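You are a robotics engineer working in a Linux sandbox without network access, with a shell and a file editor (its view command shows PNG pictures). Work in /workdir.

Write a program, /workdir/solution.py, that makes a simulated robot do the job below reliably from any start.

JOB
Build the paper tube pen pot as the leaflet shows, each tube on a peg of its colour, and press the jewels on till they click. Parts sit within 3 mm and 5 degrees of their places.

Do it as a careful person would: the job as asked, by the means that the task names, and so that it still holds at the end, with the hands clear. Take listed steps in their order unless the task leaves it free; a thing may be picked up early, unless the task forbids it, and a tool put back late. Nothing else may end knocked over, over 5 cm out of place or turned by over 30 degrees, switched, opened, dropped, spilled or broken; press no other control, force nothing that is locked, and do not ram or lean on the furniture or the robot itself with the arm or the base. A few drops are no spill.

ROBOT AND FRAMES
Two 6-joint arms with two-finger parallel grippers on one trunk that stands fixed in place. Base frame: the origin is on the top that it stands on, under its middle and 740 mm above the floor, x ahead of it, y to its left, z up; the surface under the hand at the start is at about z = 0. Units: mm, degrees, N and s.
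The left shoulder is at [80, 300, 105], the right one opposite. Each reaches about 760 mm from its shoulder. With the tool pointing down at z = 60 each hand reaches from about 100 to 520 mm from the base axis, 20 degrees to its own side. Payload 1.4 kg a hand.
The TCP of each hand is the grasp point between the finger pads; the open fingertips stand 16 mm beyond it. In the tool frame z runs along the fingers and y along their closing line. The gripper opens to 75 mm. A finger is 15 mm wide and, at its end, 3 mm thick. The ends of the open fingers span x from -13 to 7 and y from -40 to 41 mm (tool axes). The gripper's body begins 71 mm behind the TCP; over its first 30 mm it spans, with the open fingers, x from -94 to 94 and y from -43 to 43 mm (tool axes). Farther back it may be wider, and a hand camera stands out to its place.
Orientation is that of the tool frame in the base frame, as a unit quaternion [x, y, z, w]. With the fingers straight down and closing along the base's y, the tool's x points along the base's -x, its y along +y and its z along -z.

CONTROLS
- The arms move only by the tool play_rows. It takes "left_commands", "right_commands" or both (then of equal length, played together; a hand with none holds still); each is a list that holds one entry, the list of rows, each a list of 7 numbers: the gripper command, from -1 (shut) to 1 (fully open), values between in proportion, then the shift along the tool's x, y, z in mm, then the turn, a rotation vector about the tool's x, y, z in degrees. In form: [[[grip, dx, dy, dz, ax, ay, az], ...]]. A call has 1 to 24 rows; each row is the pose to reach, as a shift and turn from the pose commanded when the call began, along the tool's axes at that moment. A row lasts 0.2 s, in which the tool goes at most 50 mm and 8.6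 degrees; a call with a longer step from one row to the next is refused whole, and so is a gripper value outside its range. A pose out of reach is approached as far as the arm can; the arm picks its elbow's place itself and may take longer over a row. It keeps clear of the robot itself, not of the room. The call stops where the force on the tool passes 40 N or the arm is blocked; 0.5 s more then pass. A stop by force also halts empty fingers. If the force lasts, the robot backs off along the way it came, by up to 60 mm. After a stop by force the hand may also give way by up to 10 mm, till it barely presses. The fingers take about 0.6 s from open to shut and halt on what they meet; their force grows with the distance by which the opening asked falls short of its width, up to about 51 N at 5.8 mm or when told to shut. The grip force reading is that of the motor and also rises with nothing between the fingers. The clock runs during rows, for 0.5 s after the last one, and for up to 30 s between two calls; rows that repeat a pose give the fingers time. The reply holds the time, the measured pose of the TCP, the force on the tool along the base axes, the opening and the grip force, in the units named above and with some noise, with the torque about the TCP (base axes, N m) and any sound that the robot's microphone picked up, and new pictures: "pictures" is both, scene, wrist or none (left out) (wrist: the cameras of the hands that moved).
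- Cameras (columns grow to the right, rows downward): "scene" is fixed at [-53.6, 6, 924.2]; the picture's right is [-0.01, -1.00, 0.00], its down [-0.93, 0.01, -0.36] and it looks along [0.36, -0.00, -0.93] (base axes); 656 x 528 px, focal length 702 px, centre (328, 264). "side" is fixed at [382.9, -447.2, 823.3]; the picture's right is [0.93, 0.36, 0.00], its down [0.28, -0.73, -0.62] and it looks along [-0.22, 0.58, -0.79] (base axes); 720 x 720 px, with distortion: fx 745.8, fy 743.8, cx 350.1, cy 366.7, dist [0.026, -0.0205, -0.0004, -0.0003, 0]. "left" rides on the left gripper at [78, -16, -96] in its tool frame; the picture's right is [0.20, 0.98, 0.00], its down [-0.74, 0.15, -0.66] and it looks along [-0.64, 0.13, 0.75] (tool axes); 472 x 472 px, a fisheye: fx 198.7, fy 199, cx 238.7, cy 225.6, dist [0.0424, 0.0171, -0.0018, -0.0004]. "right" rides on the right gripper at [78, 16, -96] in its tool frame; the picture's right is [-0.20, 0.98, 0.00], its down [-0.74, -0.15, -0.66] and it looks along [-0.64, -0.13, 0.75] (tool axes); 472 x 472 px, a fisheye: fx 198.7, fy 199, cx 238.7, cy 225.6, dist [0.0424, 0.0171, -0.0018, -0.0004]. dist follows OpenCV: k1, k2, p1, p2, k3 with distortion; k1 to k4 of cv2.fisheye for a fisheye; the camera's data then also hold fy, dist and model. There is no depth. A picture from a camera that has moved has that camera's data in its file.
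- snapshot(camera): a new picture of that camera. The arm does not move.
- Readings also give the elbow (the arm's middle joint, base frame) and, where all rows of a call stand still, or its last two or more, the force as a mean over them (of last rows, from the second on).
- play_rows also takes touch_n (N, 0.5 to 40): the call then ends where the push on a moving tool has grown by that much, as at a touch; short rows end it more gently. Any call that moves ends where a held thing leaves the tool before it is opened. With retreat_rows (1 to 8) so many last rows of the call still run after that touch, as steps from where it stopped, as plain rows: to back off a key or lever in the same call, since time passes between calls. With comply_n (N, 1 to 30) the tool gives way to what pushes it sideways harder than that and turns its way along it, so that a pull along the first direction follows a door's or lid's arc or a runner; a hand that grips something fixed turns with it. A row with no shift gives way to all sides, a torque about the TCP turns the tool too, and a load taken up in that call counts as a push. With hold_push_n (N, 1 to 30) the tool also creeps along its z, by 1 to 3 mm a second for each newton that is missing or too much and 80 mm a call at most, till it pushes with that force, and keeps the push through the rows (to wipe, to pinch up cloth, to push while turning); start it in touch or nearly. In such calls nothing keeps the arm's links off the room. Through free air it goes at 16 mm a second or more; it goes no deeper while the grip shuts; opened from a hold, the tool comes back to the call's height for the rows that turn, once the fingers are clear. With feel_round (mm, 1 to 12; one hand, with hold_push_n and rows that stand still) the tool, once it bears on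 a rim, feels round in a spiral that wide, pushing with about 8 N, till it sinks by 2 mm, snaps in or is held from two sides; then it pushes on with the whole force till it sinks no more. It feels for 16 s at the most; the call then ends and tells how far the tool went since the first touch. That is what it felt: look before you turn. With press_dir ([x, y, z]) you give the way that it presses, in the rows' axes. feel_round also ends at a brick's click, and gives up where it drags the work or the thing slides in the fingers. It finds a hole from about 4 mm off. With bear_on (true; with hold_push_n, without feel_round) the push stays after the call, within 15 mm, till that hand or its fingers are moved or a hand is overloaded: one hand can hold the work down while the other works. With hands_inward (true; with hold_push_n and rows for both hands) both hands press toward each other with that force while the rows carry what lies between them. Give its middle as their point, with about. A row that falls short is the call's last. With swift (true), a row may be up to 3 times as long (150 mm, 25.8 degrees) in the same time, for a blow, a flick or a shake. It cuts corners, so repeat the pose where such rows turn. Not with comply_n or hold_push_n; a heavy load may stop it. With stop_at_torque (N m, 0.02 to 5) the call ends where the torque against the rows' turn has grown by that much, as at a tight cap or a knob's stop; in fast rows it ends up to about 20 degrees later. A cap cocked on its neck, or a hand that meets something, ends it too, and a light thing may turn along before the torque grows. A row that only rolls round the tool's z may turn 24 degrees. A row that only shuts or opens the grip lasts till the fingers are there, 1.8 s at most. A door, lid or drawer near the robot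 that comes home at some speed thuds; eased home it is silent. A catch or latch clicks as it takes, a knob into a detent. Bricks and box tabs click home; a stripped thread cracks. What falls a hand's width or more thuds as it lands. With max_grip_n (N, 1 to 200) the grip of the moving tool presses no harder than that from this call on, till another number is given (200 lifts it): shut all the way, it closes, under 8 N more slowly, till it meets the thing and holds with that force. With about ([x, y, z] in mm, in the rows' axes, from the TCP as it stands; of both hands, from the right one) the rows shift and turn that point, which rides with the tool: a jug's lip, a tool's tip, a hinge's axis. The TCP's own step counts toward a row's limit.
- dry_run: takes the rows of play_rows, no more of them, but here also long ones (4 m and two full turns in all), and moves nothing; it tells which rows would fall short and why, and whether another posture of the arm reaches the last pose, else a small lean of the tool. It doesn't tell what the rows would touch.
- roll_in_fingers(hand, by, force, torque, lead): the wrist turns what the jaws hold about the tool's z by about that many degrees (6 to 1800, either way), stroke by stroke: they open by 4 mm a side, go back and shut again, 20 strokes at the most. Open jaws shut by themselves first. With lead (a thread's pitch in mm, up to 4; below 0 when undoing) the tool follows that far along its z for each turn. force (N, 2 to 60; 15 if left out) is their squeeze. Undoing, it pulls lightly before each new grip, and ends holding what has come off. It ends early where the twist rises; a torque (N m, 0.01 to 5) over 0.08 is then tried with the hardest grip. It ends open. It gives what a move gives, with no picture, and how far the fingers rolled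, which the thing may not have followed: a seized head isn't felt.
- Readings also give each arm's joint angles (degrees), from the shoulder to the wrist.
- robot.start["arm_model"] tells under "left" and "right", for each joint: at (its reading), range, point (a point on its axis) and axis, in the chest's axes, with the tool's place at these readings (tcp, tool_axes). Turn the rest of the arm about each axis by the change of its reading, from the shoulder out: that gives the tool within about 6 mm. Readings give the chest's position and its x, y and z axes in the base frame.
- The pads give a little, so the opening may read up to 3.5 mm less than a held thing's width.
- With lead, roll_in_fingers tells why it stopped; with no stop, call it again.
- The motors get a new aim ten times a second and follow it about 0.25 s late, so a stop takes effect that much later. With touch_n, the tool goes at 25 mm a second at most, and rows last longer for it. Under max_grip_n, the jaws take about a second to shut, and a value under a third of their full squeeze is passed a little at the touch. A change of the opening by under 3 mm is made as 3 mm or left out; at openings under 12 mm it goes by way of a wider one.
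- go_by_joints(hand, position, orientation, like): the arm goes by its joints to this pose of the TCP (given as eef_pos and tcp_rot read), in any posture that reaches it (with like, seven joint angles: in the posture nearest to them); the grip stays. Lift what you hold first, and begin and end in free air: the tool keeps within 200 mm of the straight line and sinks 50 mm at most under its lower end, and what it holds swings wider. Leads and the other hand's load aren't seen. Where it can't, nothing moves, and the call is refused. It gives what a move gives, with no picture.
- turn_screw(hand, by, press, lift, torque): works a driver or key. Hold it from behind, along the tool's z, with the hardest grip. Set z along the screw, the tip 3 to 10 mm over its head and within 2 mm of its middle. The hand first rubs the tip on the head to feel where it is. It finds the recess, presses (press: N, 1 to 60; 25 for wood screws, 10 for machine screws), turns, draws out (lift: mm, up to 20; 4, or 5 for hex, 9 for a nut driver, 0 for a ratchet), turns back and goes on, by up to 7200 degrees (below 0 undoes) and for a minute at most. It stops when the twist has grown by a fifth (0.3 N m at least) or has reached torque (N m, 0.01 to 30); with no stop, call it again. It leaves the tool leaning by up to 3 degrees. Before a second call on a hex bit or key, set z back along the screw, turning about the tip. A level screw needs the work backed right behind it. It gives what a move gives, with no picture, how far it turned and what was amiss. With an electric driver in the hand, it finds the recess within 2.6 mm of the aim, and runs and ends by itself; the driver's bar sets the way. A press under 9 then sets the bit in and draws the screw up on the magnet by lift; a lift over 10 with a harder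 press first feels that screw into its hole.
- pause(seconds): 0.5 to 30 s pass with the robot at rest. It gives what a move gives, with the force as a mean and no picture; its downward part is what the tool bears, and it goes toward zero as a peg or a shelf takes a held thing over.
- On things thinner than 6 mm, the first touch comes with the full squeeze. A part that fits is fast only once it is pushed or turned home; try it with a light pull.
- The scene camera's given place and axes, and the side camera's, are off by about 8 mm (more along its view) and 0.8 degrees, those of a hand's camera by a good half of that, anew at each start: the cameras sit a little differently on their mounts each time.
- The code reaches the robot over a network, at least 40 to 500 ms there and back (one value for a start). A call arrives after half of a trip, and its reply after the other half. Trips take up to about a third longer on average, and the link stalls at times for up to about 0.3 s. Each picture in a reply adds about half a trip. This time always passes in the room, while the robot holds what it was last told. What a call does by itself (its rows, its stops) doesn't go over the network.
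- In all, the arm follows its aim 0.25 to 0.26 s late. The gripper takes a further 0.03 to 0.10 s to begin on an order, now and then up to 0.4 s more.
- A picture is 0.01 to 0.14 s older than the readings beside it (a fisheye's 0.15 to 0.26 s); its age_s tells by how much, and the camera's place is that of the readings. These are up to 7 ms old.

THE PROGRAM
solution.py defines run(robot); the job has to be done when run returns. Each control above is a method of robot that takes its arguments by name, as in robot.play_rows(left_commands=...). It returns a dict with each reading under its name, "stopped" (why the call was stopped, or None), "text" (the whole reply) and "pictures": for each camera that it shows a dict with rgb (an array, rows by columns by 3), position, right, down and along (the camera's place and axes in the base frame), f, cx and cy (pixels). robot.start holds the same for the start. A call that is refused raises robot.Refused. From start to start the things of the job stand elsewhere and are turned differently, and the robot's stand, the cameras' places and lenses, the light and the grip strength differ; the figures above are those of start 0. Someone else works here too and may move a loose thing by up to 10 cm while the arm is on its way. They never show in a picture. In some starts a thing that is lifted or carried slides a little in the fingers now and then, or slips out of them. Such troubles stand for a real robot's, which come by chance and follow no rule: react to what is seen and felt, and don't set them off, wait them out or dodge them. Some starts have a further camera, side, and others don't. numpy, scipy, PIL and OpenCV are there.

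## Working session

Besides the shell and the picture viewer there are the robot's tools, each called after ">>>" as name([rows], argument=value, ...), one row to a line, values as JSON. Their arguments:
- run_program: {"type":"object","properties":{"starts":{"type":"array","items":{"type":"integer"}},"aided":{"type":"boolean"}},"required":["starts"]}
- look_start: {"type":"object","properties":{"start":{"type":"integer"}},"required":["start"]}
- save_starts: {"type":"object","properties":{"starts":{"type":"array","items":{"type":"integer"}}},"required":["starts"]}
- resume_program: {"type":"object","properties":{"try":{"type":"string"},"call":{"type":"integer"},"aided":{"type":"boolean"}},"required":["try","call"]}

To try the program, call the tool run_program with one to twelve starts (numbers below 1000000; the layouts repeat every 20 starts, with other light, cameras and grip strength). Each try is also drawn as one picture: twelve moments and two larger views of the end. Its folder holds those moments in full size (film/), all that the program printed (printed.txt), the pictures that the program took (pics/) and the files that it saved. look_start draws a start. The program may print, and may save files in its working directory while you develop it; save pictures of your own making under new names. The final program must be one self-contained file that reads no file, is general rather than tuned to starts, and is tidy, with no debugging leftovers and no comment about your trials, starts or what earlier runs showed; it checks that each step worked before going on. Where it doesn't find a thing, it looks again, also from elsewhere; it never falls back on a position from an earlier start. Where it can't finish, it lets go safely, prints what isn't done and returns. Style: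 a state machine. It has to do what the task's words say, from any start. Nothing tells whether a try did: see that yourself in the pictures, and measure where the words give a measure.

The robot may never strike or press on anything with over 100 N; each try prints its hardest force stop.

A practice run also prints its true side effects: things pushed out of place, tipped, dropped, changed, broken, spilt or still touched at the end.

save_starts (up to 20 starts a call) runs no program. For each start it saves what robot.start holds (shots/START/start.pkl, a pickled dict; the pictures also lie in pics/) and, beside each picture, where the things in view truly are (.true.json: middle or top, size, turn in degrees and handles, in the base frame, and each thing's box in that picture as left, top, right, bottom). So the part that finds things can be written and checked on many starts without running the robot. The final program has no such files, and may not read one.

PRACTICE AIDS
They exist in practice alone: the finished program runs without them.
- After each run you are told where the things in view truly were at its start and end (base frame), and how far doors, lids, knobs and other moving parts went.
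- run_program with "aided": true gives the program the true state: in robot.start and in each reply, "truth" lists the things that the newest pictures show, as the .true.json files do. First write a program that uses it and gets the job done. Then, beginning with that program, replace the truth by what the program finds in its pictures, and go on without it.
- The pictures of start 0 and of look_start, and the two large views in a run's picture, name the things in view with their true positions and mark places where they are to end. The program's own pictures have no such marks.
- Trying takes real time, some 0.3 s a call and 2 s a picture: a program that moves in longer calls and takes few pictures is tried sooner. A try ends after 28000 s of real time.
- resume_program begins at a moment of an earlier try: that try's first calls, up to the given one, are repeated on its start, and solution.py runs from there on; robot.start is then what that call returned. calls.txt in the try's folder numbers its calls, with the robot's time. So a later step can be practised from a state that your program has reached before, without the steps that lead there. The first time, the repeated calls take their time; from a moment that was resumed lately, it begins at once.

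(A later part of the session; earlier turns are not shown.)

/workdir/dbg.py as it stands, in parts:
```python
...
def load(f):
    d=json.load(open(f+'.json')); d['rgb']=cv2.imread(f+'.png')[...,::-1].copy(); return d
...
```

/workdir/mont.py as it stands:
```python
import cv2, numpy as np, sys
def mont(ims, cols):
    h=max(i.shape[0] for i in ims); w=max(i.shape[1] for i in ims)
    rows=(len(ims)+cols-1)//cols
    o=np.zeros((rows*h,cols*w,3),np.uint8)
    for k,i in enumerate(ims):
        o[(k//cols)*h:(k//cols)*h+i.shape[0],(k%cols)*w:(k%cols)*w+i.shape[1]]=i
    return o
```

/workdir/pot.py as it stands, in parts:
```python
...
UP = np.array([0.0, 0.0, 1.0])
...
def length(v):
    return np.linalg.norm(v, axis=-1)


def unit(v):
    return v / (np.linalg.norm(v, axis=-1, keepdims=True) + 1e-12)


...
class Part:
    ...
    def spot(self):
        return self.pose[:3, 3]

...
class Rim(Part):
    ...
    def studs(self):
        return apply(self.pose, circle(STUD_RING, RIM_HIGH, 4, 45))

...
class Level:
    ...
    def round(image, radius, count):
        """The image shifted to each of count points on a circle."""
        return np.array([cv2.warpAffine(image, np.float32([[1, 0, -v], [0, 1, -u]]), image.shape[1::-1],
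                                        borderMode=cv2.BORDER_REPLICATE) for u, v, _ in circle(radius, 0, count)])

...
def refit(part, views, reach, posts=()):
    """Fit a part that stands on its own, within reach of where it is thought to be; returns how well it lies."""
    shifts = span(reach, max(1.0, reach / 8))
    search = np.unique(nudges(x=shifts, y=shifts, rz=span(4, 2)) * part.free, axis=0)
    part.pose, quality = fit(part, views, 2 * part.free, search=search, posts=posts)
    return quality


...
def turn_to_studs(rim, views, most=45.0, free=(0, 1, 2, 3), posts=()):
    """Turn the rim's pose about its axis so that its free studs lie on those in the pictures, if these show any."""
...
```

View /workdir/runs/025_start88/film.png

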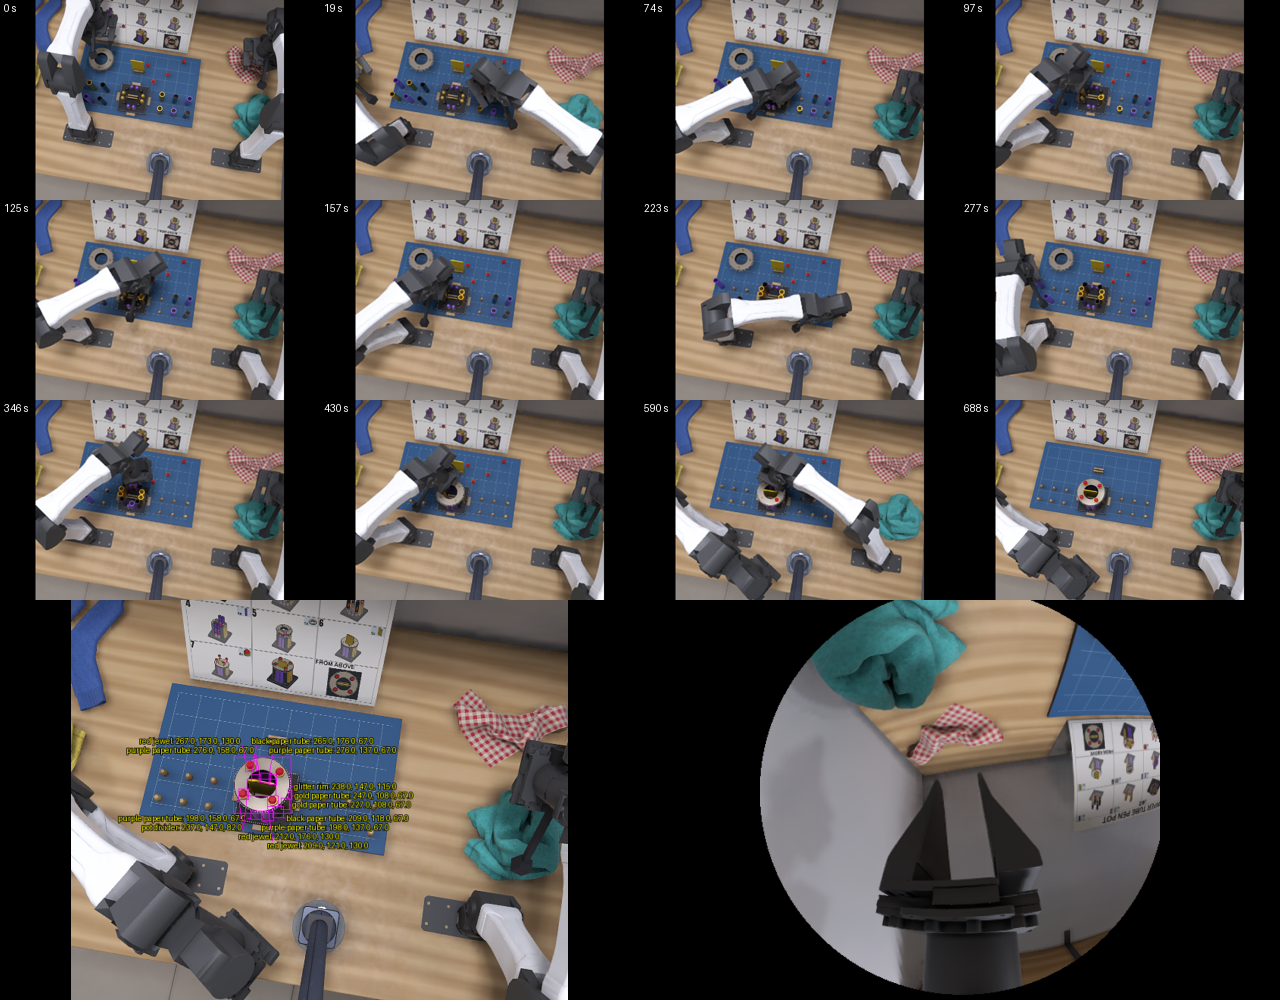

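```bash
cd /workdir && grep -B42 -A12 "TROUBLE in press_on" runs/025_start77/out.txt | cut -c1-150
```

```text
502s #242       rim [ 0.  -0.1  0.2  0.1 -0.  -0.5] off [ 1.3 -0.8  7.9]
503s #243    TEXT ["stopped in row 4 (left hand): the force on the tool changed by as much as was asked; the commanded pose now lies on the row's line
503s #243     watch v229 d=[-0. -0. -0. -0.  0. -0.] gain=0.01 op=16.9 off=[0.7 0.1 3.8] tilt=0.1 F=[0.0, -1.1, 2.3]
503s #243       rim [-0.2  0.1  0.4  0.1 -0.  -0.9] off [ 0.6 -0.3  3.5]
504s #244     watch v230 d=[0. 0. 0. 0. 0. 0.] gain=0.02 op=16.9 off=[-0.9  0.7  6.3] tilt=0.2 F=[0.3, -0.1, -0.4]
504s #244       rim [-0.3  0.2  0.4  0.1 -0.  -0.5] off [-0.5  0.8  6.3]
506s #245     watch v231 d=[ 0.  0.  0. -0.  0. -0.] gain=0.04 op=16.9 off=[-1.3  1.2  7.9] tilt=0.2 F=[0.3, -0.2, -0.8]
506s #245       rim [-0.1 -0.1  0.4  0.1 -0.  -0.5] off [-1.5  1.5  7.9]
507s #246     watch v232 d=[ 0.  0.  0.  0. -0.  0.] gain=0.02 op=16.9 off=[-2.4  0.4  8. ] tilt=0.1 F=[0.0, -0.4, 0.5]
507s #246       rim [ 0.2 -0.3  0.1  0.1 -0.  -0.7] off [-2.8  0.5  8.2]
508s #247     watch v233 d=[-0. -0.  0. -0.  0. -0.] gain=0.00 op=16.9 off=[-1.6  0.8  7.5] tilt=0.1 F=[-0.8, 0.1, -0.5]
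508s #247       rim [-0.1  0.   0.4  0.1 -0.  -0.6] off [-1.3  0.5  7.2]
510s #248    TEXT ["stopped in row 5 (left hand): the force on the tool changed by as much as was asked; the commanded pose now lies on the row's line
510s #248     watch v234 d=[ 0. -0.  0. -0. -0. -0.] gain=0.05 op=16.9 off=[-0.1  0.7  3.7] tilt=0.1 F=[-0.3, 0.6, 0.6]
510s #248       rim [ 0.1 -0.1  0.4  0.1 -0.  -0.9] off [-0.5  0.6  3.8]
511s #249     watch v235 d=[-0.  0.  0. -0.  0. -0.] gain=0.00 op=16.9 off=[ 0.4 -0.3  8. ] tilt=0.1 F=[0.6, 0.9, -0.3]
511s #249       rim [ 0.1 -0.2  0.2  0.1 -0.  -0.5] off [0.5 0.1 8.1]
512s #250    TEXT ["stopped in row 5 (left hand): the force on the tool changed by as much as was asked; the commanded pose now lies on the row's line
512s #250     watch v236 d=[ 0.  0. -0.  0. -0.  0.] gain=0.00 op=16.9 off=[0.3 0.5 3.9] tilt=0.1 F=[-0.1, -0.6, 0.0]
512s #250       rim [ 0.  -0.1  0.3  0.1 -0.  -1.1] off [0.1 0.1 3.8]
514s #251     watch v237 d=[-0. -0.  0. -0. -0.  0.] gain=0.01 op=16.9 off=[ 1.8 -2.1  6.6] tilt=0.1 F=[-0.6, 0.9, -0.3]
514s #251       rim [ 0.4 -0.4 -0.   0.1 -0.  -0.7] off [ 1.7 -1.6  7. ]
515s #252     watch v238 d=[ 0.  0.  0.  0.  0. -0.] gain=0.04 op=16.9 off=[ 2.2 -2.1  8.1] tilt=0.1 F=[-0.1, 0.2, -0.6]
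515s #252       rim [ 0.2 -0.2  0.2  0.1 -0.  -0.7] off [ 2.3 -2.3  7.9]
516s #253     watch v239 d=[-0. -0. -0. -0.  0.  0.] gain=0.01 op=16.9 off=[ 2.7 -1.2  7.4] tilt=0.1 F=[-0.1, -1.8, 0.6]
516s #253       rim [ 0.4 -0.5  0.1  0.1 -0.  -0.8] off [ 2.5 -0.9  7.5]
517s #254    TEXT ["stopped in row 4 (left hand): the force on the tool changed by as much as was asked; the commanded pose now lies on the row's line
517s #254     watch v240 d=[ 0. -0.  0. -0. -0. -0.] gain=0.02 op=16.9 off=[ 2.2 -0.3  4. ] tilt=0.4 F=[0.5, 1.0, 0.3]
517s #254       rim [ 0.4 -0.5 -0.   0.1 -0.  -0.5] off [ 2.3 -0.2  4.1]
518s #255     watch v241 d=[ 0.  0.  0.  0. -0.  0.] gain=0.03 op=16.9 off=[-2.3  0.9  6.8] tilt=0.5 F=[1.3, -0.4, -0.8]
518s #255       rim [ 0.2 -0.1  0.3  0.1 -0.  -0.7] off [-2.1  0.5  6.5]
520s #256     watch v242 d=[-0. -0. -0. -0.  0. -0.] gain=0.02 op=16.9 off=[-2.7  2.8  7.8] tilt=0.2 F=[0.3, -0.3, 0.4]
520s #256       rim [ 0.7 -0.7 -0.2  0.1 -0.  -0.5] off [-3.2  3.4  8.3]
521s #257     watch v243 d=[ 0.  0.  0. -0. -0. -0.] gain=0.03 op=16.9 off=[-2.4  2.5  7. ] tilt=0.3 F=[0.0, 0.4, 0.4]
521s #257       rim [ 0.2 -0.1  0.2  0.1 -0.  -0.5] off [-1.9  1.8  6.6]
522s #258     watch v244 d=[-0. -0. -0. -0.  0. -0.] gain=0.03 op=16.9 off=[-1.9  0.5  7.9] tilt=0.2 F=[0.0, 0.7, -0.2]
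522s #258       rim [ 0.   0.   0.4  0.1 -0.  -0.9] off [-1.9  0.2  7.6]
523s #259     watch v245 d=[-0.  0.  0.  0. -0.  0.] gain=0.02 op=16.9 off=[-1.9  0.2  7.8] tilt=0.2 F=[-0.4, -1.1, -0.7]
523s #259       rim [ 0.   0.   0.3  0.1 -0.  -0.7] off [-1.8  0.3  7.9]
525s #260    TEXT ["stopped in row 5 (left hand): the force on the tool changed by as much as was asked; the commanded pose now lies on the row's line
525s #260     watch v246 d=[ 0. -0.  0. -0.  0. -0.] gain=0.04 op=16.9 off=[-3.   1.1  3.8] tilt=0.3 F=[-1.0, 0.5, 0.2]
525s #260       rim [ 0.2 -0.3  0.3  0.1 -0.  -0.9] off [-3.2  1.4  3.8]
525s #260 TROUBLE in press_on Trouble("the jewel doesn't click on") v246
527s #261     watch v247 d=[-0.  0. -0.  0. -0.  0.] gain=0.01 op=16.9 off=[ -3.2  -0.6 115.5] tilt=0.3 F=[0.1, -0.2, -0.4]
527s #261 STATE recover -> carry
530s #262     watch v248 d=[ 0. -0.  0.  0.  0.  0.] gain=0.00 op=16.9 off=[-1.3  2.  29.5] tilt=0.3 F=[0.8, 0.4, 0.5]
530s #262   carry seat 2 turn 45.0
531s #263     watch v249 d=[ 0.  0.  0. -0. -0. -0.] gain=0.00 op=16.9 off=[-0.2  0.2 15.2] tilt=0.4 F=[0.5, -0.6, 0.0]
531s #263       rim [ 0.6 -0.5 -0.1  0.1 -0.   0.7] off [-1.3  1.2 15.6]
532s #264     watch v250 d=[-0. -0. -0.  0.  0. -0.] gain=0.01 op=16.9 off=[ 0.  -0.6 14.4] tilt=0.2 F=[-0.6, -0.3, 0.1]
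532s #264       rim [ 0.6 -0.5 -0.2  0.1 -0.   1. ] off [-0.2 -0.4 14.5]
533s #265     watch v251 d=[ 0.  0.  0. -0.  0. -0.] gain=0.01 op=16.9 off=[-0.  -0.4  7. ] tilt=0.2 F=[-0.2, -1.1, -0.3]
533s #265       rim [ 0.2 -0.8  0.3  0.1 -0.   2.7] off [-0.4  0.7  6.6]
534s #266     watch v252 d=[ 0.  0.  0.  0. -0.  0.] gain=0.01 op=16.9 off=[-0.  -0.1  7.6] tilt=0.3 F=[-0.8, 0.6, 0.1]
534s #266       rim [ 0.5 -0.5 -0.   0.1 -0.   2.8] off [-0.4 -0.4  7.9]
```

```bash
cd /workdir && grep -B18 -A12 "TROUBLE in lay_on" runs/025_start88/out.txt | cut -c1-150; tail -32 runs/025_start88/out.txt | cut -c1-150
```

```text
415s #200     watch v188 d=[ 0.   0.1 -0.   0.1 -0.1  0.4] gain=0.00 op=25.8 off=[0.6 0.6 3.3] tilt=0.2 F=[-0.2, -0.6, 0.6]
416s #201     watch v189 d=[ 0.  -0.1  0.   0.   0.  -0.1] gain=0.00 op=25.8 off=[ 0.7 -0.2  2.9] tilt=0.3 F=[1.4, -0.5, 0.6]
418s #202    TEXT ["stopped in row 3 (left hand): the force on the tool changed by as much as was asked; the commanded pose now lies on the row's line
418s #202     watch v190 d=[ 0.  -0.   0.   0.1  0.   0. ] gain=0.00 op=25.8 off=[ 2.5 -0.9  1. ] tilt=0.7 F=[-0.2, -0.7, 0.6]
419s #203     watch v191 d=[-0.   0.1 -0.  -0.3 -0.  -0.1] gain=0.00 op=25.8 off=[-0.6 -0.3  2.2] tilt=0.1 F=[0.0, 0.6, -0.5]
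420s #204     watch v192 d=[-0.  -0.   0.1  0.1 -0.   0.1] gain=0.00 op=25.8 off=[-0.5  0.1  3. ] tilt=0.2 F=[-0.3, 0.0, 0.3]
422s #205     watch v193 d=[ 0.1 -0.1  0.   0.1  0.1  0. ] gain=0.01 op=25.8 off=[ 2.2 -1.2  1.3] tilt=0.3 F=[-0.5, 1.2, 3.6]
423s #206     watch v194 d=[-0.   0.   0.  -0.4 -0.2 -0.5] gain=0.00 op=25.8 off=[0.8 0.3 1.4] tilt=0.3 F=[-0.2, -0.1, 1.2]
424s #207     watch v195 d=[ 0.1 -0.  -0.1  0.4  0.1  0.6] gain=0.01 op=25.8 off=[-0.6  1.3  1.9] tilt=0.4 F=[-0.1, 0.5, -0.7]
425s #208     watch v196 d=[-0.   0.   0.  -0.2 -0.1 -0. ] gain=0.00 op=25.8 off=[-1.4  0.1  2.9] tilt=0.2 F=[0.3, 0.0, -0.5]
426s #209     watch v197 d=[ 0.1 -0.  -0.   0.1  0.1  0. ] gain=0.02 op=25.8 off=[-0.6 -0.4  3.7] tilt=0.2 F=[-0.2, 0.7, -0.1]
428s #210     watch v198 d=[-0.  -0.   0.  -0.1  0.  -0.1] gain=0.00 op=25.8 off=[ 3.1 -1.7  1.2] tilt=0.8 F=[0.1, -0.3, 2.8]
429s #211     watch v199 d=[-0.   0.   0.  -0.1 -0.1 -0. ] gain=0.00 op=25.8 off=[0.1 0.9 1.8] tilt=0.5 F=[0.0, 0.7, -0.5]
430s #212     watch v200 d=[-0.   0.  -0.  -0.1 -0.   0.1] gain=0.02 op=25.8 off=[-1.4  0.3  2.6] tilt=0.1 F=[0.7, -0.5, -0.1]
432s #213     watch v201 d=[ 0.  -0.   0.   0.  -0.   0.1] gain=0.01 op=25.8 off=[-1.5  0.   2.1] tilt=0.2 F=[-0.6, -0.7, -0.3]
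433s #214     watch v202 d=[ 0.   0.  -0.  -0.2  0.  -0.3] gain=0.00 op=25.8 off=[-0.5 -0.2  3. ] tilt=0.1 F=[-0.6, -0.1, -0.9]
434s #215    TEXT ["stopped in row 3 (left hand): the force on the tool changed by as much as was asked; the commanded pose now lies on the row's line
434s #215     watch v203 d=[ 0.1 -0.1 -0.   0.1  0.   0.1] gain=0.01 op=25.8 off=[ 2.  -0.7  1.4] tilt=0.7 F=[-0.1, 0.5, 1.6]
434s #215 TROUBLE in lay_on Trouble("the rim doesn't sit on the tubes") v203
437s #216     watch v204 d=[ 0.1  0.  -0.1  0.3  0.   0.4] gain=0.00 op=25.8 off=[ -0.1  -2.8 131.1] tilt=0.7 F=[-0.9, 0.3, -1.1]
437s #216 STATE recover -> carry
441s #217     watch v205 d=[ 0.   0.  -0.2  0.4  0.5  0.3] gain=0.00 op=25.8 off=[ 2.2  0.3 35.9] tilt=1.1 F=[-0.3, -0.2, 0.7]
441s #217   carry seat 0 turn 270.0
443s #218     watch v206 d=[-0.  -0.1  0.1  0.2 -0.2  0.1] gain=0.00 op=25.8 off=[-0.8 -1.8 14.1] tilt=0.7 F=[-0.1, -0.9, 0.4]
444s #219     watch v207 d=[-0.   0.   0.1 -0.   0.  -0. ] gain=0.00 op=25.8 off=[-0.3 -0.1 12.5] tilt=0.2 F=[0.5, -0.5, 0.5]
445s #220     watch v208 d=[ 0.1  0.  -0.1  0.1 -0.   0. ] gain=0.00 op=25.8 off=[-0.5  0.5  3.2] tilt=0.1 F=[1.1, -0.3, 0.1]
447s #221     watch v209 d=[ 0.1 -0.  -0.   0.2  0.   0.5] gain=0.00 op=25.8 off=[-0.1  0.2  3.2] tilt=0.1 F=[-0.8, 0.0, -0.2]
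448s #222    TEXT ["stopped in row 3 (left hand): the force on the tool changed by as much as was asked; the commanded pose now lies on the row's line
448s #222     watch v210 d=[-0.  -0.  -0.  -0.   0.1 -0. ] gain=0.00 op=25.8 off=[ 0.8 -2.   0.6] tilt=0.6 F=[0.1, 0.3, 1.6]
449s #223     watch v211 d=[-0.   0.   0.1 -0.3 -0.  -0.6] gain=0.00 op=25.8 off=[ 0.2 -0.6  2.4] tilt=0.2 F=[0.0, -1.1, 0.0]
451s #224     watch v212 d=[ 0.  -0.  -0.   0.2  0.   0.3] gain=0.00 op=25.8 off=[ 0.1 -1.1  0.7] tilt=0.3 F=[-0.1, 0.0, 1.9]
635s #324     watch v297 d=[ 0. -0. -0.  0. -0.  0.] gain=0.00 op=16.8 off=[-0.7 -1.2  1.1] tilt=0.1 F=[-0.5, -0.3, -0.2]
635s #324       rim [  1.2   0.7   0.2  -0.3   0.1 -90.4] off [-0.8 -1.1  0.7]
636s #325     watch v298 d=[-0.  0.  0.  0.  0.  0.] gain=0.00 op=16.8 off=[ 0.7 -0.9  0.7] tilt=0.2 F=[0.5, -0.2, 0.0]
636s #325       rim [  1.5   0.1   0.3  -0.3   0.1 -90.2] off [-0.9 -1.   0.6]
637s #326     watch v299 d=[ 0.  0.  0. -0. -0. -0.] gain=0.00 op=16.8 off=[-0.3 -0.6  0.5] tilt=0.2 F=[0.8, -0.9, 0.4]
637s #326       rim [  0.5   0.4   0.2  -0.3   0.1 -90. ] off [-0.9 -1.   0.6]
641s #328   placed v300 [-0.1 -0.8 -1.3  0.1 -0.  -0. ] 0.85 True
641s #328 CHOOSE left  jewel at [ 195.3 -183.2] cost 3.8 rel -3 pitch 30
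652s #333     watch v305 d=[ 0.  0.  0.  0. -0.  0.] gain=0.00 op=16.8 off=[ -1.   -1.3 128.9] tilt=0.3 F=[-1.7, 0.6, -1.4]
656s #334     watch v306 d=[ 0. -0. -0.  0.  0.  0.] gain=0.02 op=16.8 off=[ 0.8  1.7 29.3] tilt=0.5 F=[0.4, 0.6, -0.2]
656s #334   carry seat 2 turn 15.0
658s #335     watch v307 d=[-0. -0.  0. -0. -0. -0.] gain=0.00 op=16.8 off=[-0.8  0.5 15.4] tilt=0.6 F=[0.1, -0.3, 0.2]
658s #335       rim [  0.6  -0.1  -0.1  -0.3   0.1 -88.9] off [-0.2  1.6 15.7]
659s #336     watch v308 d=[-0.  0.  0. -0. -0.  0.] gain=0.00 op=16.8 off=[ 0.7 -0.  14.6] tilt=0.2 F=[-0.1, 0.0, 0.6]
659s #336       rim [  0.6  -0.1  -0.2  -0.3   0.1 -89.3] off [ 0.5 -0.2 14.7]
660s #337     watch v309 d=[-0. -0.  0.  0.  0. -0.] gain=0.00 op=16.8 off=[ 0.6 -1.4  7.8] tilt=0.1 F=[0.9, 0.1, 0.2]
660s #337       rim [  0.8  -0.2  -0.3  -0.3   0.1 -89.3] off [ 0.5 -1.4  7.9]
661s #338     watch v310 d=[0. 0. 0. 0. 0. 0.] gain=0.00 op=16.8 off=[1.2 0.1 8. ] tilt=0.2 F=[-0.1, -0.3, 0.5]
661s #338       rim [  0.8  -0.2  -0.4  -0.3   0.1 -89.3] off [1.1 0.1 8.1]
662s #339     watch v311 d=[ 0.  0. -0.  0. -0.  0.] gain=0.00 op=16.8 off=[-0.1  0.3  7.3] tilt=0.2 F=[0.7, -0.4, 0.4]
662s #339       rim [  0.8  -0.2  -0.4  -0.3   0.1 -89.3] off [0.  0.3 7.3]
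664s #340     watch v312 d=[ 0.  0.  0.  0. -0. -0.] gain=0.00 op=16.8 off=[ 1.  -0.8  1.8] tilt=0.2 F=[-1.0, -0.1, 3.1]
664s #340       rim [  1.1  -0.5  -0.3  -0.3   0.1 -89.3] off [ 0.7 -0.5  1.7]
666s #341    TEXT [] [-1.1, 0.5, 8.3]
668s #342    TEXT ['heard: snap'] [-0.8, 1.2, 12.3]
669s #343     watch v313 d=[-0. -0.  0.  0.  0.  0.] gain=0.00 op=16.8 off=[ 1.1 -0.4  0.6] tilt=0.2 F=[-1.0, 0.0, 1.6]
669s #343       rim [  1.5  -0.7  -0.   -0.3   0.1 -89.3] off [ 0.7 -0.2  0.3]
670s #344     watch v314 d=[ 0.  0.  0. -0. -0.  0.] gain=0.00 op=16.8 off=[ 1.  -0.7  0.3] tilt=0.1 F=[0.3, -0.9, 0.9]
670s #344       rim [  1.   -0.2  -0.3  -0.3   0.1 -90. ] off [-0.  -0.4  0.5]
673s #346   placed v315 [ 0.1  0.2  1.5 -0.   0.   0. ] 0.81 True
676s #347    TEXT ["stopped in row 7 (left hand): the force on the tool changed by as much as was asked; the commanded pose now lies on the row's line
688s #352 cpu 65
```

```bash
cd /workdir && cat t16.py; grep -n -A8 "carry seat 2" runs/025_start77/out.txt | head -24 | cut -c1-150; python3 t16.py 025_start77 226,229,246,249,251,252 5 520
```

```text
import sys
from dbg import *
from pot import *
run=sys.argv[1]; idx=list(map(int,sys.argv[2].split(','))); sc=int(sys.argv[3]) if len(sys.argv)>3 else 2
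w=int(sys.argv[4]) if len(sys.argv)>4 else 500
L=loadlog(f'runs/{run}/log.pkl'); ims=[]
for i in idx:
    v=L[i]; (base,parts,fx),k,held=v.extra
    ps=[p for p in parts if p.placed and p.name in('rim',)]
    c=None
    if k is not None:
        p=parts[k]
        if held is not None: p.pose=v.tool@held
        ps=[p]+[q for q in ps if q is not p]
    if v.tool is not None: c=apply(v.tool,[0,0,25])
    elif not ps: ps=parts
    v.tag=f'{i} {v.tag}'
    ims.append(show(v,ps,c,sc,w))
n=3 if len(ims)>4 else 2
while len(ims)%n: ims.append(ims[0]*0)
save('v/a.png',np.vstack([np.hstack(ims[i:i+n]) for i in range(0,len(ims),n)]))
5:64s #20   carry seat 2 turn 300.0
6-66s #21     watch v24 d=[-0.1 -0.   0.  -0.  -0.   0. ] gain=0.01 op=18.1 off=[  0.9   6.6 100.3] tilt=0.1 F=[-0.6, 0.7, -1.0]
7-68s #22     watch v25 d=[ 0.4 -0.4 -0.1  0.2  0.2 -0. ] gain=0.00 op=18.1 off=[ 0.2  5.8 49.2] tilt=0.4 F=[1.0, 0.1, 0.0]
8-70s #23     watch v26 d=[-0.   0.2 -0.1 -0.1  0.1  0. ] gain=0.00 op=18.1 off=[ 1.  -0.9 42. ] tilt=0.3 F=[-0.2, -0.2, 0.7]
9-71s #24     watch v27 d=[-0.   0.1  0.  -0.  -0.1 -0. ] gain=0.00 op=18.1 off=[-0.8  0.2 39.9] tilt=0.0 F=[0.7, 0.6, -0.6]
10-73s #25     watch v28 d=[-0.1  0.1  0.2 -0.1 -0.1  0. ] gain=0.01 op=18.1 off=[ 0.5 -0.5 21.1] tilt=0.3 F=[-0.3, -1.8, 0.4]
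11-76s #27   placed v29 [-0.3 -0.7 -0.1  0.1 -0.   0. ] 0.94 True
12-76s #27 CHOOSE left gold tube at [  15.  -114.9] cost 0.3 rel 29 pitch 22
13-89s #34     watch v36 d=[ 0.6 -0.2 -0.2  0.2  0.4 -0.1] gain=0.00 op=18.6 off=[ -1.6   1.9 101.3] tilt=0.3 F=[0.2, 1.7, -0.9]
--
230:530s #262   carry seat 2 turn 45.0
231-531s #263     watch v249 d=[ 0.  0.  0. -0. -0. -0.] gain=0.00 op=16.9 off=[-0.2  0.2 15.2] tilt=0.4 F=[0.5, -0.6, 0.0]
232-531s #263       rim [ 0.6 -0.5 -0.1  0.1 -0.   0.7] off [-1.3  1.2 15.6]
233-532s #264     watch v250 d=[-0. -0. -0.  0.  0. -0.] gain=0.01 op=16.9 off=[ 0.  -0.6 14.4] tilt=0.2 F=[-0.6, -0.3, 0.1]
234-532s #264       rim [ 0.6 -0.5 -0.2  0.1 -0.   1. ] off [-0.2 -0.4 14.5]
235-533s #265     watch v251 d=[ 0.  0.  0. -0.  0. -0.] gain=0.01 op=16.9 off=[-0.  -0.4  7. ] tilt=0.2 F=[-0.2, -1.1, -0.3]
236-533s #265       rim [ 0.2 -0.8  0.3  0.1 -0.   2.7] off [-0.4  0.7  6.6]
237-534s #266     watch v252 d=[ 0.  0.  0.  0. -0.  0.] gain=0.01 op=16.9 off=[-0.  -0.1  7.6] tilt=0.3 F=[-0.8, 0.6, 0.1]
238-534s #266       rim [ 0.5 -0.5 -0.   0.1 -0.   2.8] off [-0.4 -0.4  7.9]
```

View /workdir/v/a.png

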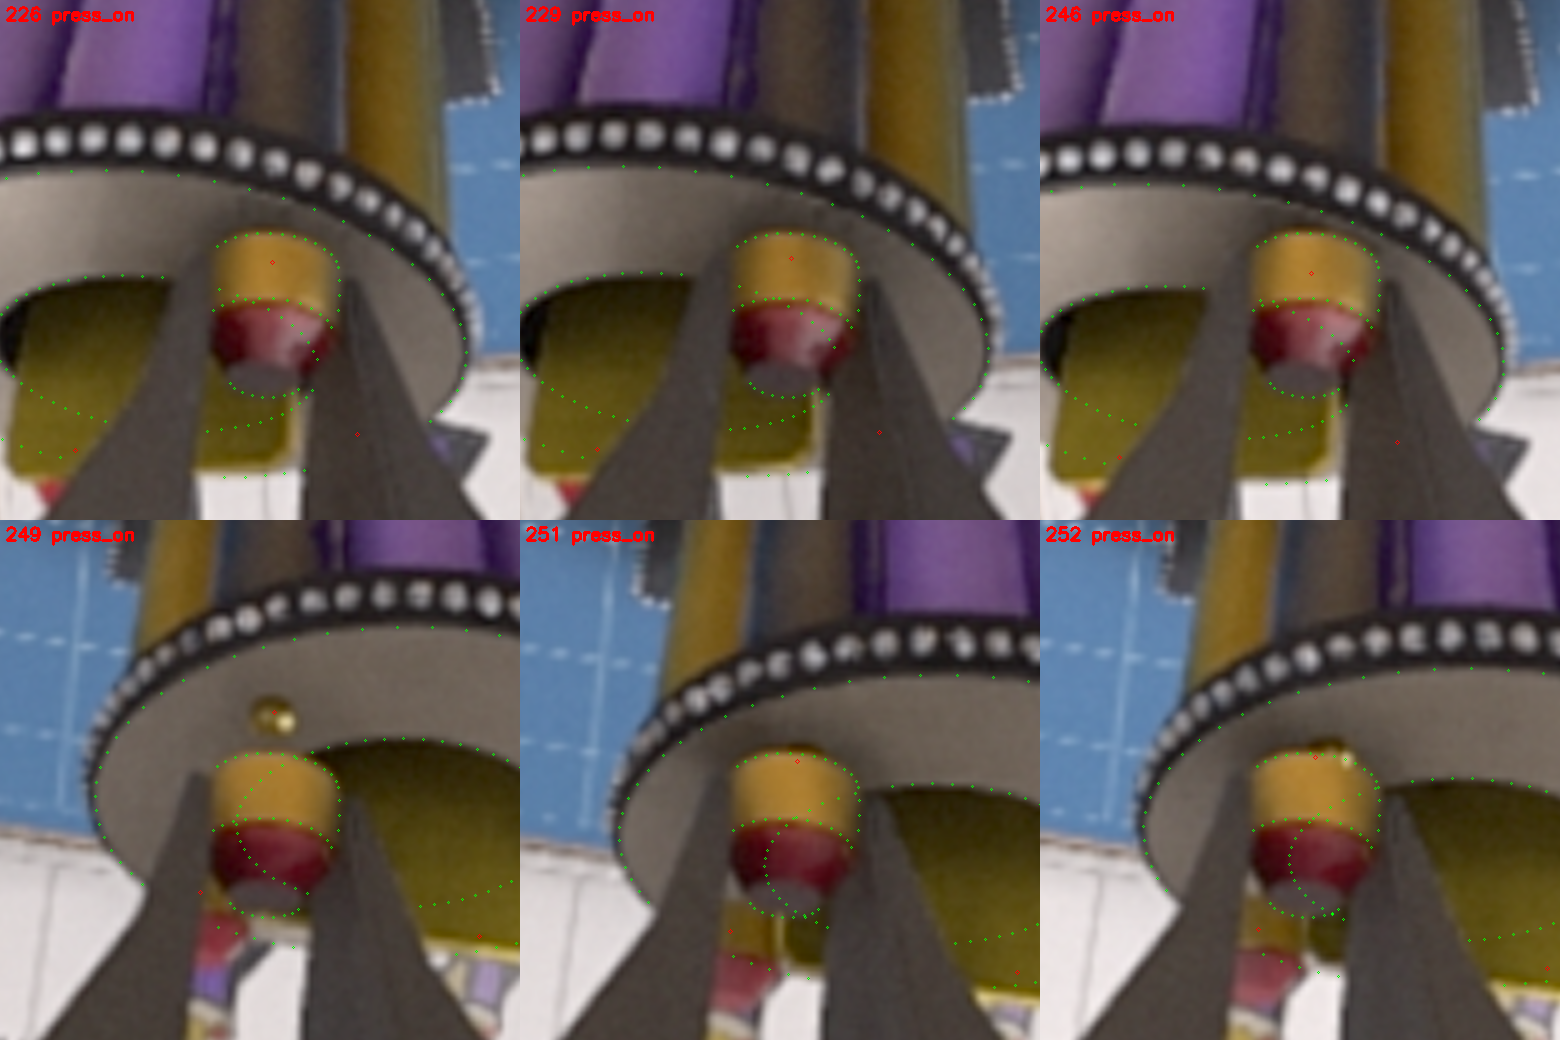

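```bash
cd /workdir && grep -E "^[0-9]+s #(23[4-9]|24[01]|26[6-9]|27[0-9]) " runs/025_start77/out.txt | cut -c1-130; grep -E "^[0-9]+s #(30[3-9]|31[01]|33[4-9]|34[0-5]) " runs/025_start78/out.txt | cut -c1-130
```

```text
492s #234     watch v220 d=[-0.  0. -0.  0. -0.  0.] gain=0.01 op=16.9 off=[-0.8 -0.9  6.8] tilt=0.0 F=[-0.7, 0.5, -0.1]
492s #234       rim [-0.3  0.1  0.4  0.1 -0.  -0.6] off [-0.2 -1.3  6.3]
493s #235     watch v221 d=[ 0.  0.  0. -0.  0.  0.] gain=0.02 op=16.9 off=[ 0.1 -0.8  6.5] tilt=0.1 F=[-0.9, 0.1, 0.0]
493s #235       rim [-0.1  0.1  0.3  0.1 -0.  -0.6] off [-0.1 -0.8  6.7]
494s #236     watch v222 d=[ 0.  0.  0. -0. -0. -0.] gain=0.02 op=16.9 off=[0.3 0.2 8.2] tilt=0.1 F=[0.4, 0.0, -0.5]
494s #236       rim [-0.2  0.   0.3  0.1 -0.  -0.6] off [0.3 0.3 8.1]
496s #237    TEXT ["stopped in row 5 (left hand): the force on the tool changed by as much as was asked; the commanded pose now li
496s #237     watch v223 d=[ 0.  0. -0.  0.  0. -0.] gain=0.06 op=16.9 off=[0.2 1.1 3.8] tilt=0.1 F=[0.4, -0.2, 0.0]
496s #237       rim [-0.1 -0.1  0.4  0.1 -0.  -0.9] off [-0.   1.   3.7]
497s #238     watch v224 d=[-0. -0.  0. -0.  0. -0.] gain=0.03 op=16.9 off=[ 0.8 -1.   6.6] tilt=0.2 F=[0.0, 0.9, -0.4]
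497s #238       rim [-0.3  0.2  0.4  0.1 -0.  -0.4] off [ 1.2 -1.1  6.6]
498s #239     watch v225 d=[-0. -0. -0. -0. -0. -0.] gain=0.00 op=16.9 off=[0.2 0.  7.8] tilt=0.3 F=[0.0, 0.7, 0.0]
498s #239       rim [-0.2 -0.   0.3  0.1 -0.  -1. ] off [-0.2  0.   7.8]
500s #240    TEXT ["stopped in row 5 (left hand): the force on the tool changed by as much as was asked; the commanded pose now li
500s #240     watch v226 d=[0. 0. 0. 0. 0. 0.] gain=0.01 op=16.9 off=[-0.3  0.2  3.8] tilt=0.0 F=[-1.0, 0.5, 1.6]
500s #240       rim [-0.2  0.1  0.4  0.1 -0.  -1. ] off [-0.2  0.1  3.7]
501s #241     watch v227 d=[-0.  0.  0.  0. -0. -0.] gain=0.02 op=16.9 off=[ 1.5 -1.5  7.3] tilt=0.1 F=[-0.5, 0.7, -1.1]
501s #241       rim [-0.2 -0.   0.2  0.1 -0.  -0.2] off [ 1.8 -1.1  7.4]
534s #266     watch v252 d=[ 0.  0.  0.  0. -0.  0.] gain=0.01 op=16.9 off=[-0.  -0.1  7.6] tilt=0.3 F=[-0.8, 0.6, 0.1]
534s #266       rim [ 0.5 -0.5 -0.   0.1 -0.   2.8] off [-0.4 -0.4  7.9]
536s #267    TEXT ["stopped in row 4 (left hand): the force on the tool changed by as much as was asked; the commanded pose now li
536s #267     watch v253 d=[ 0. -0.  0.  0. -0. -0.] gain=0.00 op=16.9 off=[-0.4  0.1  4.2] tilt=0.1 F=[0.7, 0.2, -0.6]
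536s #267       rim [ 0.3 -0.7  0.2  0.1 -0.   2.4] off [-0.   0.1  3.9]
537s #268     watch v254 d=[-0. -0. -0. -0.  0.  0.] gain=0.00 op=16.9 off=[ 0.6 -0.8  7.4] tilt=0.1 F=[0.2, 1.0, -0.8]
537s #268       rim [ 0.4 -0.7  0.   0.1 -0.   2.5] off [ 0.4 -0.8  7.6]
538s #269     watch v255 d=[ 0.  0.  0. -0. -0. -0.] gain=0.00 op=16.9 off=[ 0.3 -0.4  7.6] tilt=0.1 F=[-0.6, 0.2, -0.3]
538s #269       rim [ 0.7 -0.4 -0.2  0.1 -0.   2.5] off [ 0.1 -0.7  7.8]
539s #270     watch v256 d=[ 0.  0.  0.  0. -0.  0.] gain=0.00 op=16.9 off=[-0.4  0.   7.1] tilt=0.0 F=[0.7, 0.0, 0.5]
539s #270       rim [ 0.1 -1.   0.3  0.1 -0.   2.3] off [0.2 0.5 6.6]
540s #271     watch v257 d=[-0. -0.  0.  0.  0. -0.] gain=0.07 op=16.9 off=[0.3 0.4 7.5] tilt=0.0 F=[-0.7, 0.1, -0.6]
540s #271       rim [ 0.6 -0.6 -0.1  0.1 -0.   2.6] off [-0.3  0.1  7.9]
542s #272    TEXT ["stopped in row 5 (left hand): the force on the tool changed by as much as was asked; the commanded pose now li
542s #272     watch v258 d=[-0.  0. -0.  0.  0.  0.] gain=0.01 op=16.9 off=[-0.2  1.2  1.6] tilt=0.0 F=[0.1, 1.2, -0.7]
542s #272       rim [ 0.2 -0.8  0.1  0.1 -0.   3. ] off [-0.1  1.6  1.5]
544s #273    TEXT ['heard: snap'] [-0.3, -1.2, 10.5]
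545s #274     watch v259 d=[ 0.  0.  0. -0. -0. -0.] gain=0.00 op=16.9 off=[-0.1  1.2  0.8] tilt=0.2 F=[0.0, 0.6, -0.1]
545s #274       rim [ 0.8 -1.2  0.6  0.1 -0.   3.3] off [-0.8  1.7  0.2]
546s #275     watch v260 d=[ 0. -0.  0.  0.  0.  0.] gain=0.00 op=16.9 off=[1.  0.2 0.2] tilt=0.3 F=[0.6, -0.2, -0.2]
546s #275       rim [ 0.2 -0.2  0.7  0.1 -0.   2.9] off [-0.7  1.8  0.1]
550s #277   placed v261 [ 0.   0.2  0.2 -0.  -0.   0. ] 0.8 True
550s #277 CHOOSE left  jewel at [  68.3 -196.6] cost 3.0 rel -2 pitch 22
689s #303     watch v277 d=[ 0. -0.  0.  0. -0. -0.] gain=0.00 op=16.9 off=[-0.4 -0.7  6. ] tilt=0.2 F=[0.1, 1.2, 0.3]
689s #303       rim [-2.2  0.3  0.5 -0.2  0.   2.2] off [-0.4 -0.5  6.1]
690s #304     watch v278 d=[-0.  0. -0. -0. -0.  0.] gain=0.00 op=16.9 off=[ 0.1  0.9 10.2] tilt=0.3 F=[-0.4, -0.2, 0.2]
690s #304       rim [-2.2  0.5  0.6 -0.2  0.   2.2] off [ 0.2  0.7 10.2]
692s #305    TEXT ["stopped in row 6 (right hand): the force on the tool changed by as much as was asked; the commanded pose now l
692s #305     watch v279 d=[ 0.  0. -0.  0.  0. -0.] gain=0.01 op=16.9 off=[0.6 1.  4.9] tilt=0.3 F=[-0.3, -1.3, -1.8]
692s #305       rim [-1.7  0.4  0.4 -0.2  0.   2.2] off [0.1 1.1 5. ]
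694s #306     watch v280 d=[-0.  0.  0. -0.  0.  0.] gain=0.00 op=16.9 off=[0.5 0.3 7.2] tilt=0.3 F=[0.1, -0.5, -0.6]
694s #306       rim [-2.2  0.8  0.7 -0.2  0.   2.2] off [ 1.  -0.1  6.8]
695s #307     watch v281 d=[ 0. -0.  0. -0. -0. -0.] gain=0.00 op=16.9 off=[2.4 0.2 7.4] tilt=0.0 F=[-0.5, -1.3, 0.0]
695s #307       rim [-1.9  0.5  0.5 -0.2  0.   2.2] off [2.  0.5 7.5]
696s #308     watch v282 d=[0. 0. 0. 0. 0. 0.] gain=0.00 op=16.9 off=[2.  0.6 7.6] tilt=0.0 F=[-0.8, -0.9, 0.1]
696s #308       rim [-2.   0.7  0.7 -0.2  0.   2.2] off [2.1 0.4 7.4]
697s #309     watch v283 d=[-0.  0. -0. -0.  0.  0.] gain=0.00 op=16.9 off=[2.1 0.3 7.7] tilt=0.2 F=[-0.1, -0.9, 0.0]
697s #309       rim [-2.6  0.6  0.7 -0.2  0.   2.2] off [2.7 0.4 7.7]
698s #310     watch v284 d=[ 0.  0.  0.  0. -0. -0.] gain=0.00 op=16.9 off=[1.  0.7 6.5] tilt=0.4 F=[-0.2, 0.1, -1.1]
698s #310       rim [-2.3  0.4  0.4 -0.2  0.   2.2] off [0.7 0.9 6.8]
700s #311    TEXT ["stopped in row 5 (right hand): the force on the tool changed by as much as was asked; the commanded pose now l
700s #311     watch v285 d=[ 0.  0. -0.  0. -0.  0.] gain=0.00 op=16.9 off=[1.3 1.9 5. ] tilt=0.5 F=[-0.9, 0.1, -0.6]
700s #311       rim [-1.5  0.4  0.4 -0.2  0.   2.2] off [0.5 1.9 5.1]
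731s #334     watch v308 d=[-0.  0. -0. -0. -0. -0.] gain=0.02 op=16.9 off=[-3.  -1.5 55.3] tilt=0.3 F=[0.4, -0.6, -0.8]
731s #334 STATE recover -> carry
734s #335     watch v309 d=[ 0. -0.  0.  0.  0.  0.] gain=0.00 op=16.9 off=[-0.5  1.2 29.8] tilt=0.9 F=[0.8, 1.1, -0.1]
734s #335   carry seat 1 turn 0.0
735s #336     watch v310 d=[ 0.  0.  0.  0. -0.  0.] gain=0.00 op=16.9 off=[ 0.3 -1.1 13.6] tilt=0.3 F=[0.8, 0.5, 1.0]
735s #336       rim [-0.7  1.8 -0.  -0.2  0.   2. ] off [-1.1 -2.2 14.2]
736s #337     watch v311 d=[ 0. -0.  0. -0. -0.  0.] gain=0.00 op=16.9 off=[ 0.9  0.1 17.8] tilt=0.4 F=[0.7, 1.2, 0.3]
736s #337       rim [-0.5  1.8 -0.2 -0.2  0.   2.8] off [ 1.1  0.5 17.9]
738s #338     watch v312 d=[ 0.  0. -0. -0. -0. -0.] gain=0.00 op=16.9 off=[ 0.5 -1.4 11.8] tilt=0.2 F=[0.3, 0.7, -0.3]
738s #338       rim [-0.6  1.5 -0.2 -0.2  0.   2.8] off [ 0.6 -1.1 11.8]
739s #339     watch v313 d=[ 0. -0.  0.  0.  0.  0.] gain=0.00 op=16.9 off=[-0.8  1.3 18.6] tilt=0.2 F=[0.5, 1.3, 1.1]
739s #339       rim [-0.8  1.5  0.1 -0.2  0.   2.2] off [-0.8  1.  18.4]
740s #340     watch v314 d=[ 0.  0.  0. -0.  0. -0.] gain=0.00 op=16.9 off=[-1.  -0.2 11.5] tilt=0.3 F=[0.4, 1.3, 0.4]
740s #340       rim [-0.9  1.7  0.  -0.2  0.   2.2] off [-0.9 -0.4 11.5]
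741s #341     watch v315 d=[-0. -0. -0.  0. -0.  0.] gain=0.01 op=16.9 off=[-0.8 -0.2  8.4] tilt=0.0 F=[0.9, 0.5, 0.4]
741s #341       rim [-1.1  1.2 -0.2 -0.2  0.   2.2] off [-0.5  0.3  8.6]
742s #342     watch v316 d=[-0.  0.  0. -0.  0. -0.] gain=0.01 op=16.9 off=[-0.3  0.9  8.3] tilt=0.1 F=[-0.1, 1.4, -0.7]
742s #342       rim [-0.9  1.6 -0.2 -0.2  0.   2.2] off [-0.5  0.5  8.4]
744s #343     watch v317 d=[ 0. -0.  0. -0.  0. -0.] gain=0.01 op=16.9 off=[-0.7 -0.1  6.3] tilt=0.1 F=[1.0, 0.9, 0.5]
744s #343       rim [-0.9  1.4 -0.2 -0.2  0.   2.2] off [-0.7  0.1  6.3]
745s #344     watch v318 d=[-0.  0. -0.  0. -0. -0.] gain=0.00 op=16.9 off=[0.1 0.2 7.5] tilt=0.3 F=[-0.5, 0.1, -0.8]
745s #344       rim [-0.7  1.4  0.  -0.2  0.   2.2] off [-0.1  0.2  7.3]
747s #345     watch v319 d=[ 0. -0.  0. -0. -0.  0.] gain=0.00 op=16.9 off=[0.7 0.6 1.6] tilt=0.3 F=[0.2, 1.9, 1.0]
747s #345       rim [-0.9  2.4 -0.1 -0.2  0.   2.2] off [ 0.8 -0.5  1.8]
```

```bash
cd /workdir && cat > t37.py <<'EOF'
import sys,glob,pickle
from pot import *
from dbg import cv2
np.set_printoptions(precision=1,suppress=True,linewidth=220)
def prep(v):
    v.rgb=cv2.imdecode(v.rgb,1).astype(np.float32); v.smooth=cv2.GaussianBlur(v.rgb,(0,0),.6); v.logs=np.log(v.smooth+12); return v
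yaw=lambda p: np.degrees(np.arctan2(p[1,0],p[0,0]))
for run in sorted(glob.glob(sys.argv[1])):
    L=pickle.load(open(f'{run}/log.pkl','rb')); M={m[0]:m for m in pickle.load(open(f'{run}/moves.pkl','rb'))}
    own=None; line=''
    for i,l in enumerate(L):
        if l[0]!='press_on':
            if line: print(run[5:],line)
            line=''; own=None; n=0; continue
        v=prep(l[1]); (base,parts,fx),k,held=l[4:]; jw=parts[k]; jw.pose=v.tool@held
        rim=[p for p in parts if p.name=='rim'][0]; seat=length(rim.studs()-jw.spot).argmin(); h=jw.spot[2]-rim.studs()[seat,2]
        posts=[p for x in parts if x.name in('divider','jewel') for p in x.posts()]
        sink=M[v.call][3].get('touch_n')==4
        if h>13:
            refit(rim,[v],3,posts); q=turn_to_studs(rim,[v],10,[seat],[p for x in parts if x.placed and x is not rim for p in x.posts()])
            own=rim.studs()[seat].copy(); oy=yaw(rim.pose); line+=f' own{oy-90*round(oy/90):.1f}(q{q:.2f})'
            ah=unit(-v.tool[:3,0]*[1,1,0]); sd=np.cross(UP,ah)
        elif sink and own is not None and n<5:
            n+=1; d=jw.spot-own; e=jw.spot-rim.studs()[seat]
            line+=f' | {"IN " if h<2.7 else "out"} own[{d@ah:.1f},{d@sd:.1f}] used[{e@ah:.1f},{e@sd:.1f}]'
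EOF
python3 t37.py 'runs/025_*' | cut -c1-260
```

```text
025_start117  own0.3(q0.39) | IN  own[-0.9,0.2] used[-0.8,0.1]
025_start117  own1.2(q0.43) own1.4(q0.42) | out own[0.0,2.1] used[-0.1,0.8] | out own[0.2,0.9] used[-0.4,-0.2] | IN  own[2.5,0.8] used[2.2,-0.8]
025_start117  own-1.9(q0.40) own-1.0(q0.39) | IN  own[0.6,-0.5] used[1.2,-0.2]
025_start117  own1.6(q0.49) | IN  own[0.5,1.1] used[1.5,0.3]
025_start69  own-0.5(q0.37) | IN  own[-0.8,-0.1] used[0.0,-0.4]
025_start69  own-0.2(q0.47) | IN  own[0.1,1.2] used[0.1,1.1]
025_start69  own0.9(q0.37) | IN  own[0.5,0.8] used[0.6,-0.3]
025_start69  own0.5(q0.37) | out own[0.5,-0.6] used[0.0,-0.2] | IN  own[0.7,0.4] used[0.1,0.6]
025_start74  own0.7(q0.43) own0.3(q0.46) | out own[-0.7,1.3] used[-0.6,-0.5] | out own[-0.2,1.4] used[-0.3,0.3] | out own[1.8,1.3] used[1.1,-0.1] | out own[-1.4,1.1] used[-1.5,0.4] | IN  own[0.8,1.2] used[0.6,0.0]
025_start74  own1.9(q0.39) | out own[1.7,1.6] used[-0.0,0.8] | out own[1.8,0.9] used[-0.1,0.2] | IN  own[3.2,1.9] used[1.2,0.0]
025_start74  own-0.9(q0.44) | IN  own[2.3,0.0] used[1.2,0.1]
025_start74  own-2.8(q0.39) own-2.5(q0.41) | IN  own[0.4,-0.4] used[0.5,-0.4]
025_start75  own-0.0(q0.50) | IN  own[0.2,1.4] used[0.7,-0.2]
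025_start75  own3.1(q0.54) own2.9(q0.60) | out own[-0.7,1.7] used[-1.5,2.5] | out own[1.4,0.3] used[1.4,-0.0] | out own[3.2,1.1] used[2.3,0.4] | out own[0.0,1.3] used[-0.8,0.5]
025_start75  own6.1(q0.51) own5.1(q0.41) | IN  own[-0.6,-0.8] used[0.4,0.2]
025_start75  own1.9(q0.38) | IN  own[1.4,0.5] used[0.7,0.5]
025_start76  own1.1(q0.41) own2.0(q0.45) | IN  own[-1.0,-0.4] used[0.0,0.6]
025_start76  own1.5(q0.42) own0.8(q0.44) | out own[-0.5,1.8] used[0.3,0.6] | out own[-0.3,1.3] used[0.0,0.3] | IN  own[0.9,0.3] used[1.4,-0.1]
025_start76  own-0.5(q0.39) own-0.3(q0.43) | IN  own[2.7,-0.7] used[0.5,-0.2]
025_start76  own0.1(q0.36) | IN  own[0.1,0.4] used[0.0,0.5]
025_start77  own1.1(q0.36) | IN  own[-0.1,0.2] used[0.0,0.3]
025_start77  own2.2(q0.47) own2.3(q0.39) | out own[-0.4,3.1] used[-0.4,1.1] | out own[-0.3,2.3] used[-0.4,0.0] | out own[0.8,2.4] used[0.5,0.4] | out own[-0.5,2.6] used[-0.5,0.5] | out own[0.4,2.4] used[-0.0,0.5]
025_start77  own-0.5(q0.41) own0.5(q0.48) | out own[0.7,-1.1] used[-0.4,0.1] | IN  own[0.8,-0.0] used[-0.2,1.2]
025_start77  own2.1(q0.43) own2.0(q0.43) | IN  own[1.1,-0.6] used[1.0,-0.6]
025_start77  own0.1(q0.39) | IN  own[1.3,-0.1] used[1.2,-0.0]
025_start78  own-0.1(q0.37) own-0.5(q0.36) own-0.1(q0.36) | IN  own[0.2,0.5] used[0.7,0.8]
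025_start78  own-1.4(q0.13) | IN  own[1.8,-1.2] used[0.6,-0.1]
025_start78  own1.9(q0.37) own2.6(q0.34) own3.3(q0.34) | out own[2.2,1.1] used[1.5,1.0] | out own[2.3,0.7] used[1.0,0.5] | out own[3.3,1.1] used[2.1,1.0] | out own[1.4,1.1] used[0.7,0.5] | out own[2.7,-0.3] used[1.5,-0.7]
025_start78  own2.4(q0.38) own2.6(q0.35) own2.0(q0.41) | IN  own[0.5,-0.3] used[0.8,-0.3]
025_start78  own-4.3(q0.49) own-1.6(q0.39) own-2.4(q0.32) | IN  own[-0.9,0.5] used[-0.7,0.3]
025_start79  own0.2(q0.43) | out own[-0.5,1.4] used[-0.5,1.2] | out own[-0.7,0.8] used[-0.6,0.1] | IN  own[0.6,0.9] used[0.7,-0.2]
025_start79  own-0.9(q0.37) own-0.9(q0.38) | out own[-1.0,0.1] used[-0.0,-0.0] | out own[-2.2,-0.0] used[-1.7,0.2] | IN  own[0.4,1.5] used[0.8,1.7]
025_start79  own0.3(q0.36) | out own[0.2,0.1] used[0.1,0.1] | out own[0.1,0.6] used[0.1,0.7] | IN  own[1.8,-1.4] used[1.7,-1.3]
025_start79  own-2.2(q0.34) own-1.8(q0.41) | IN  own[0.5,-0.1] used[0.5,-0.1]
025_start88  own-1.7(q0.49) own-2.1(q0.45) | out own[-0.3,-1.1] used[0.8,0.5] | IN  own[0.3,0.2] used[0.0,0.4]
025_start88  own-0.9(q0.39) own-0.7(q0.48) | IN  own[-0.7,0.1] used[-0.1,-0.3]
025_start88  own1.2(q0.47) own0.7(q0.46) | IN  own[1.3,-0.2] used[1.2,-0.2]
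025_start93  own-0.6(q0.45) | IN  own[-0.1,-1.3] used[-0.4,-1.5]
025_start93  own4.5(q0.57) own2.7(q0.44) own4.4(q0.52) | IN  own[-1.5,-0.9] used[-0.4,0.3]
025_start93  own2.3(q0.47) own2.5(q0.43) | IN  own[1.0,0.9] used[0.0,0.6]
025_start93  own1.3(q0.41) own1.8(q0.42) own1.9(q0.41) | out own[-0.9,-0.6] used[-0.8,-0.7] | out own[0.9,-0.4] used[1.0,-0.4] | IN  own[1.2,0.7] used[1.1,-0.1]
```

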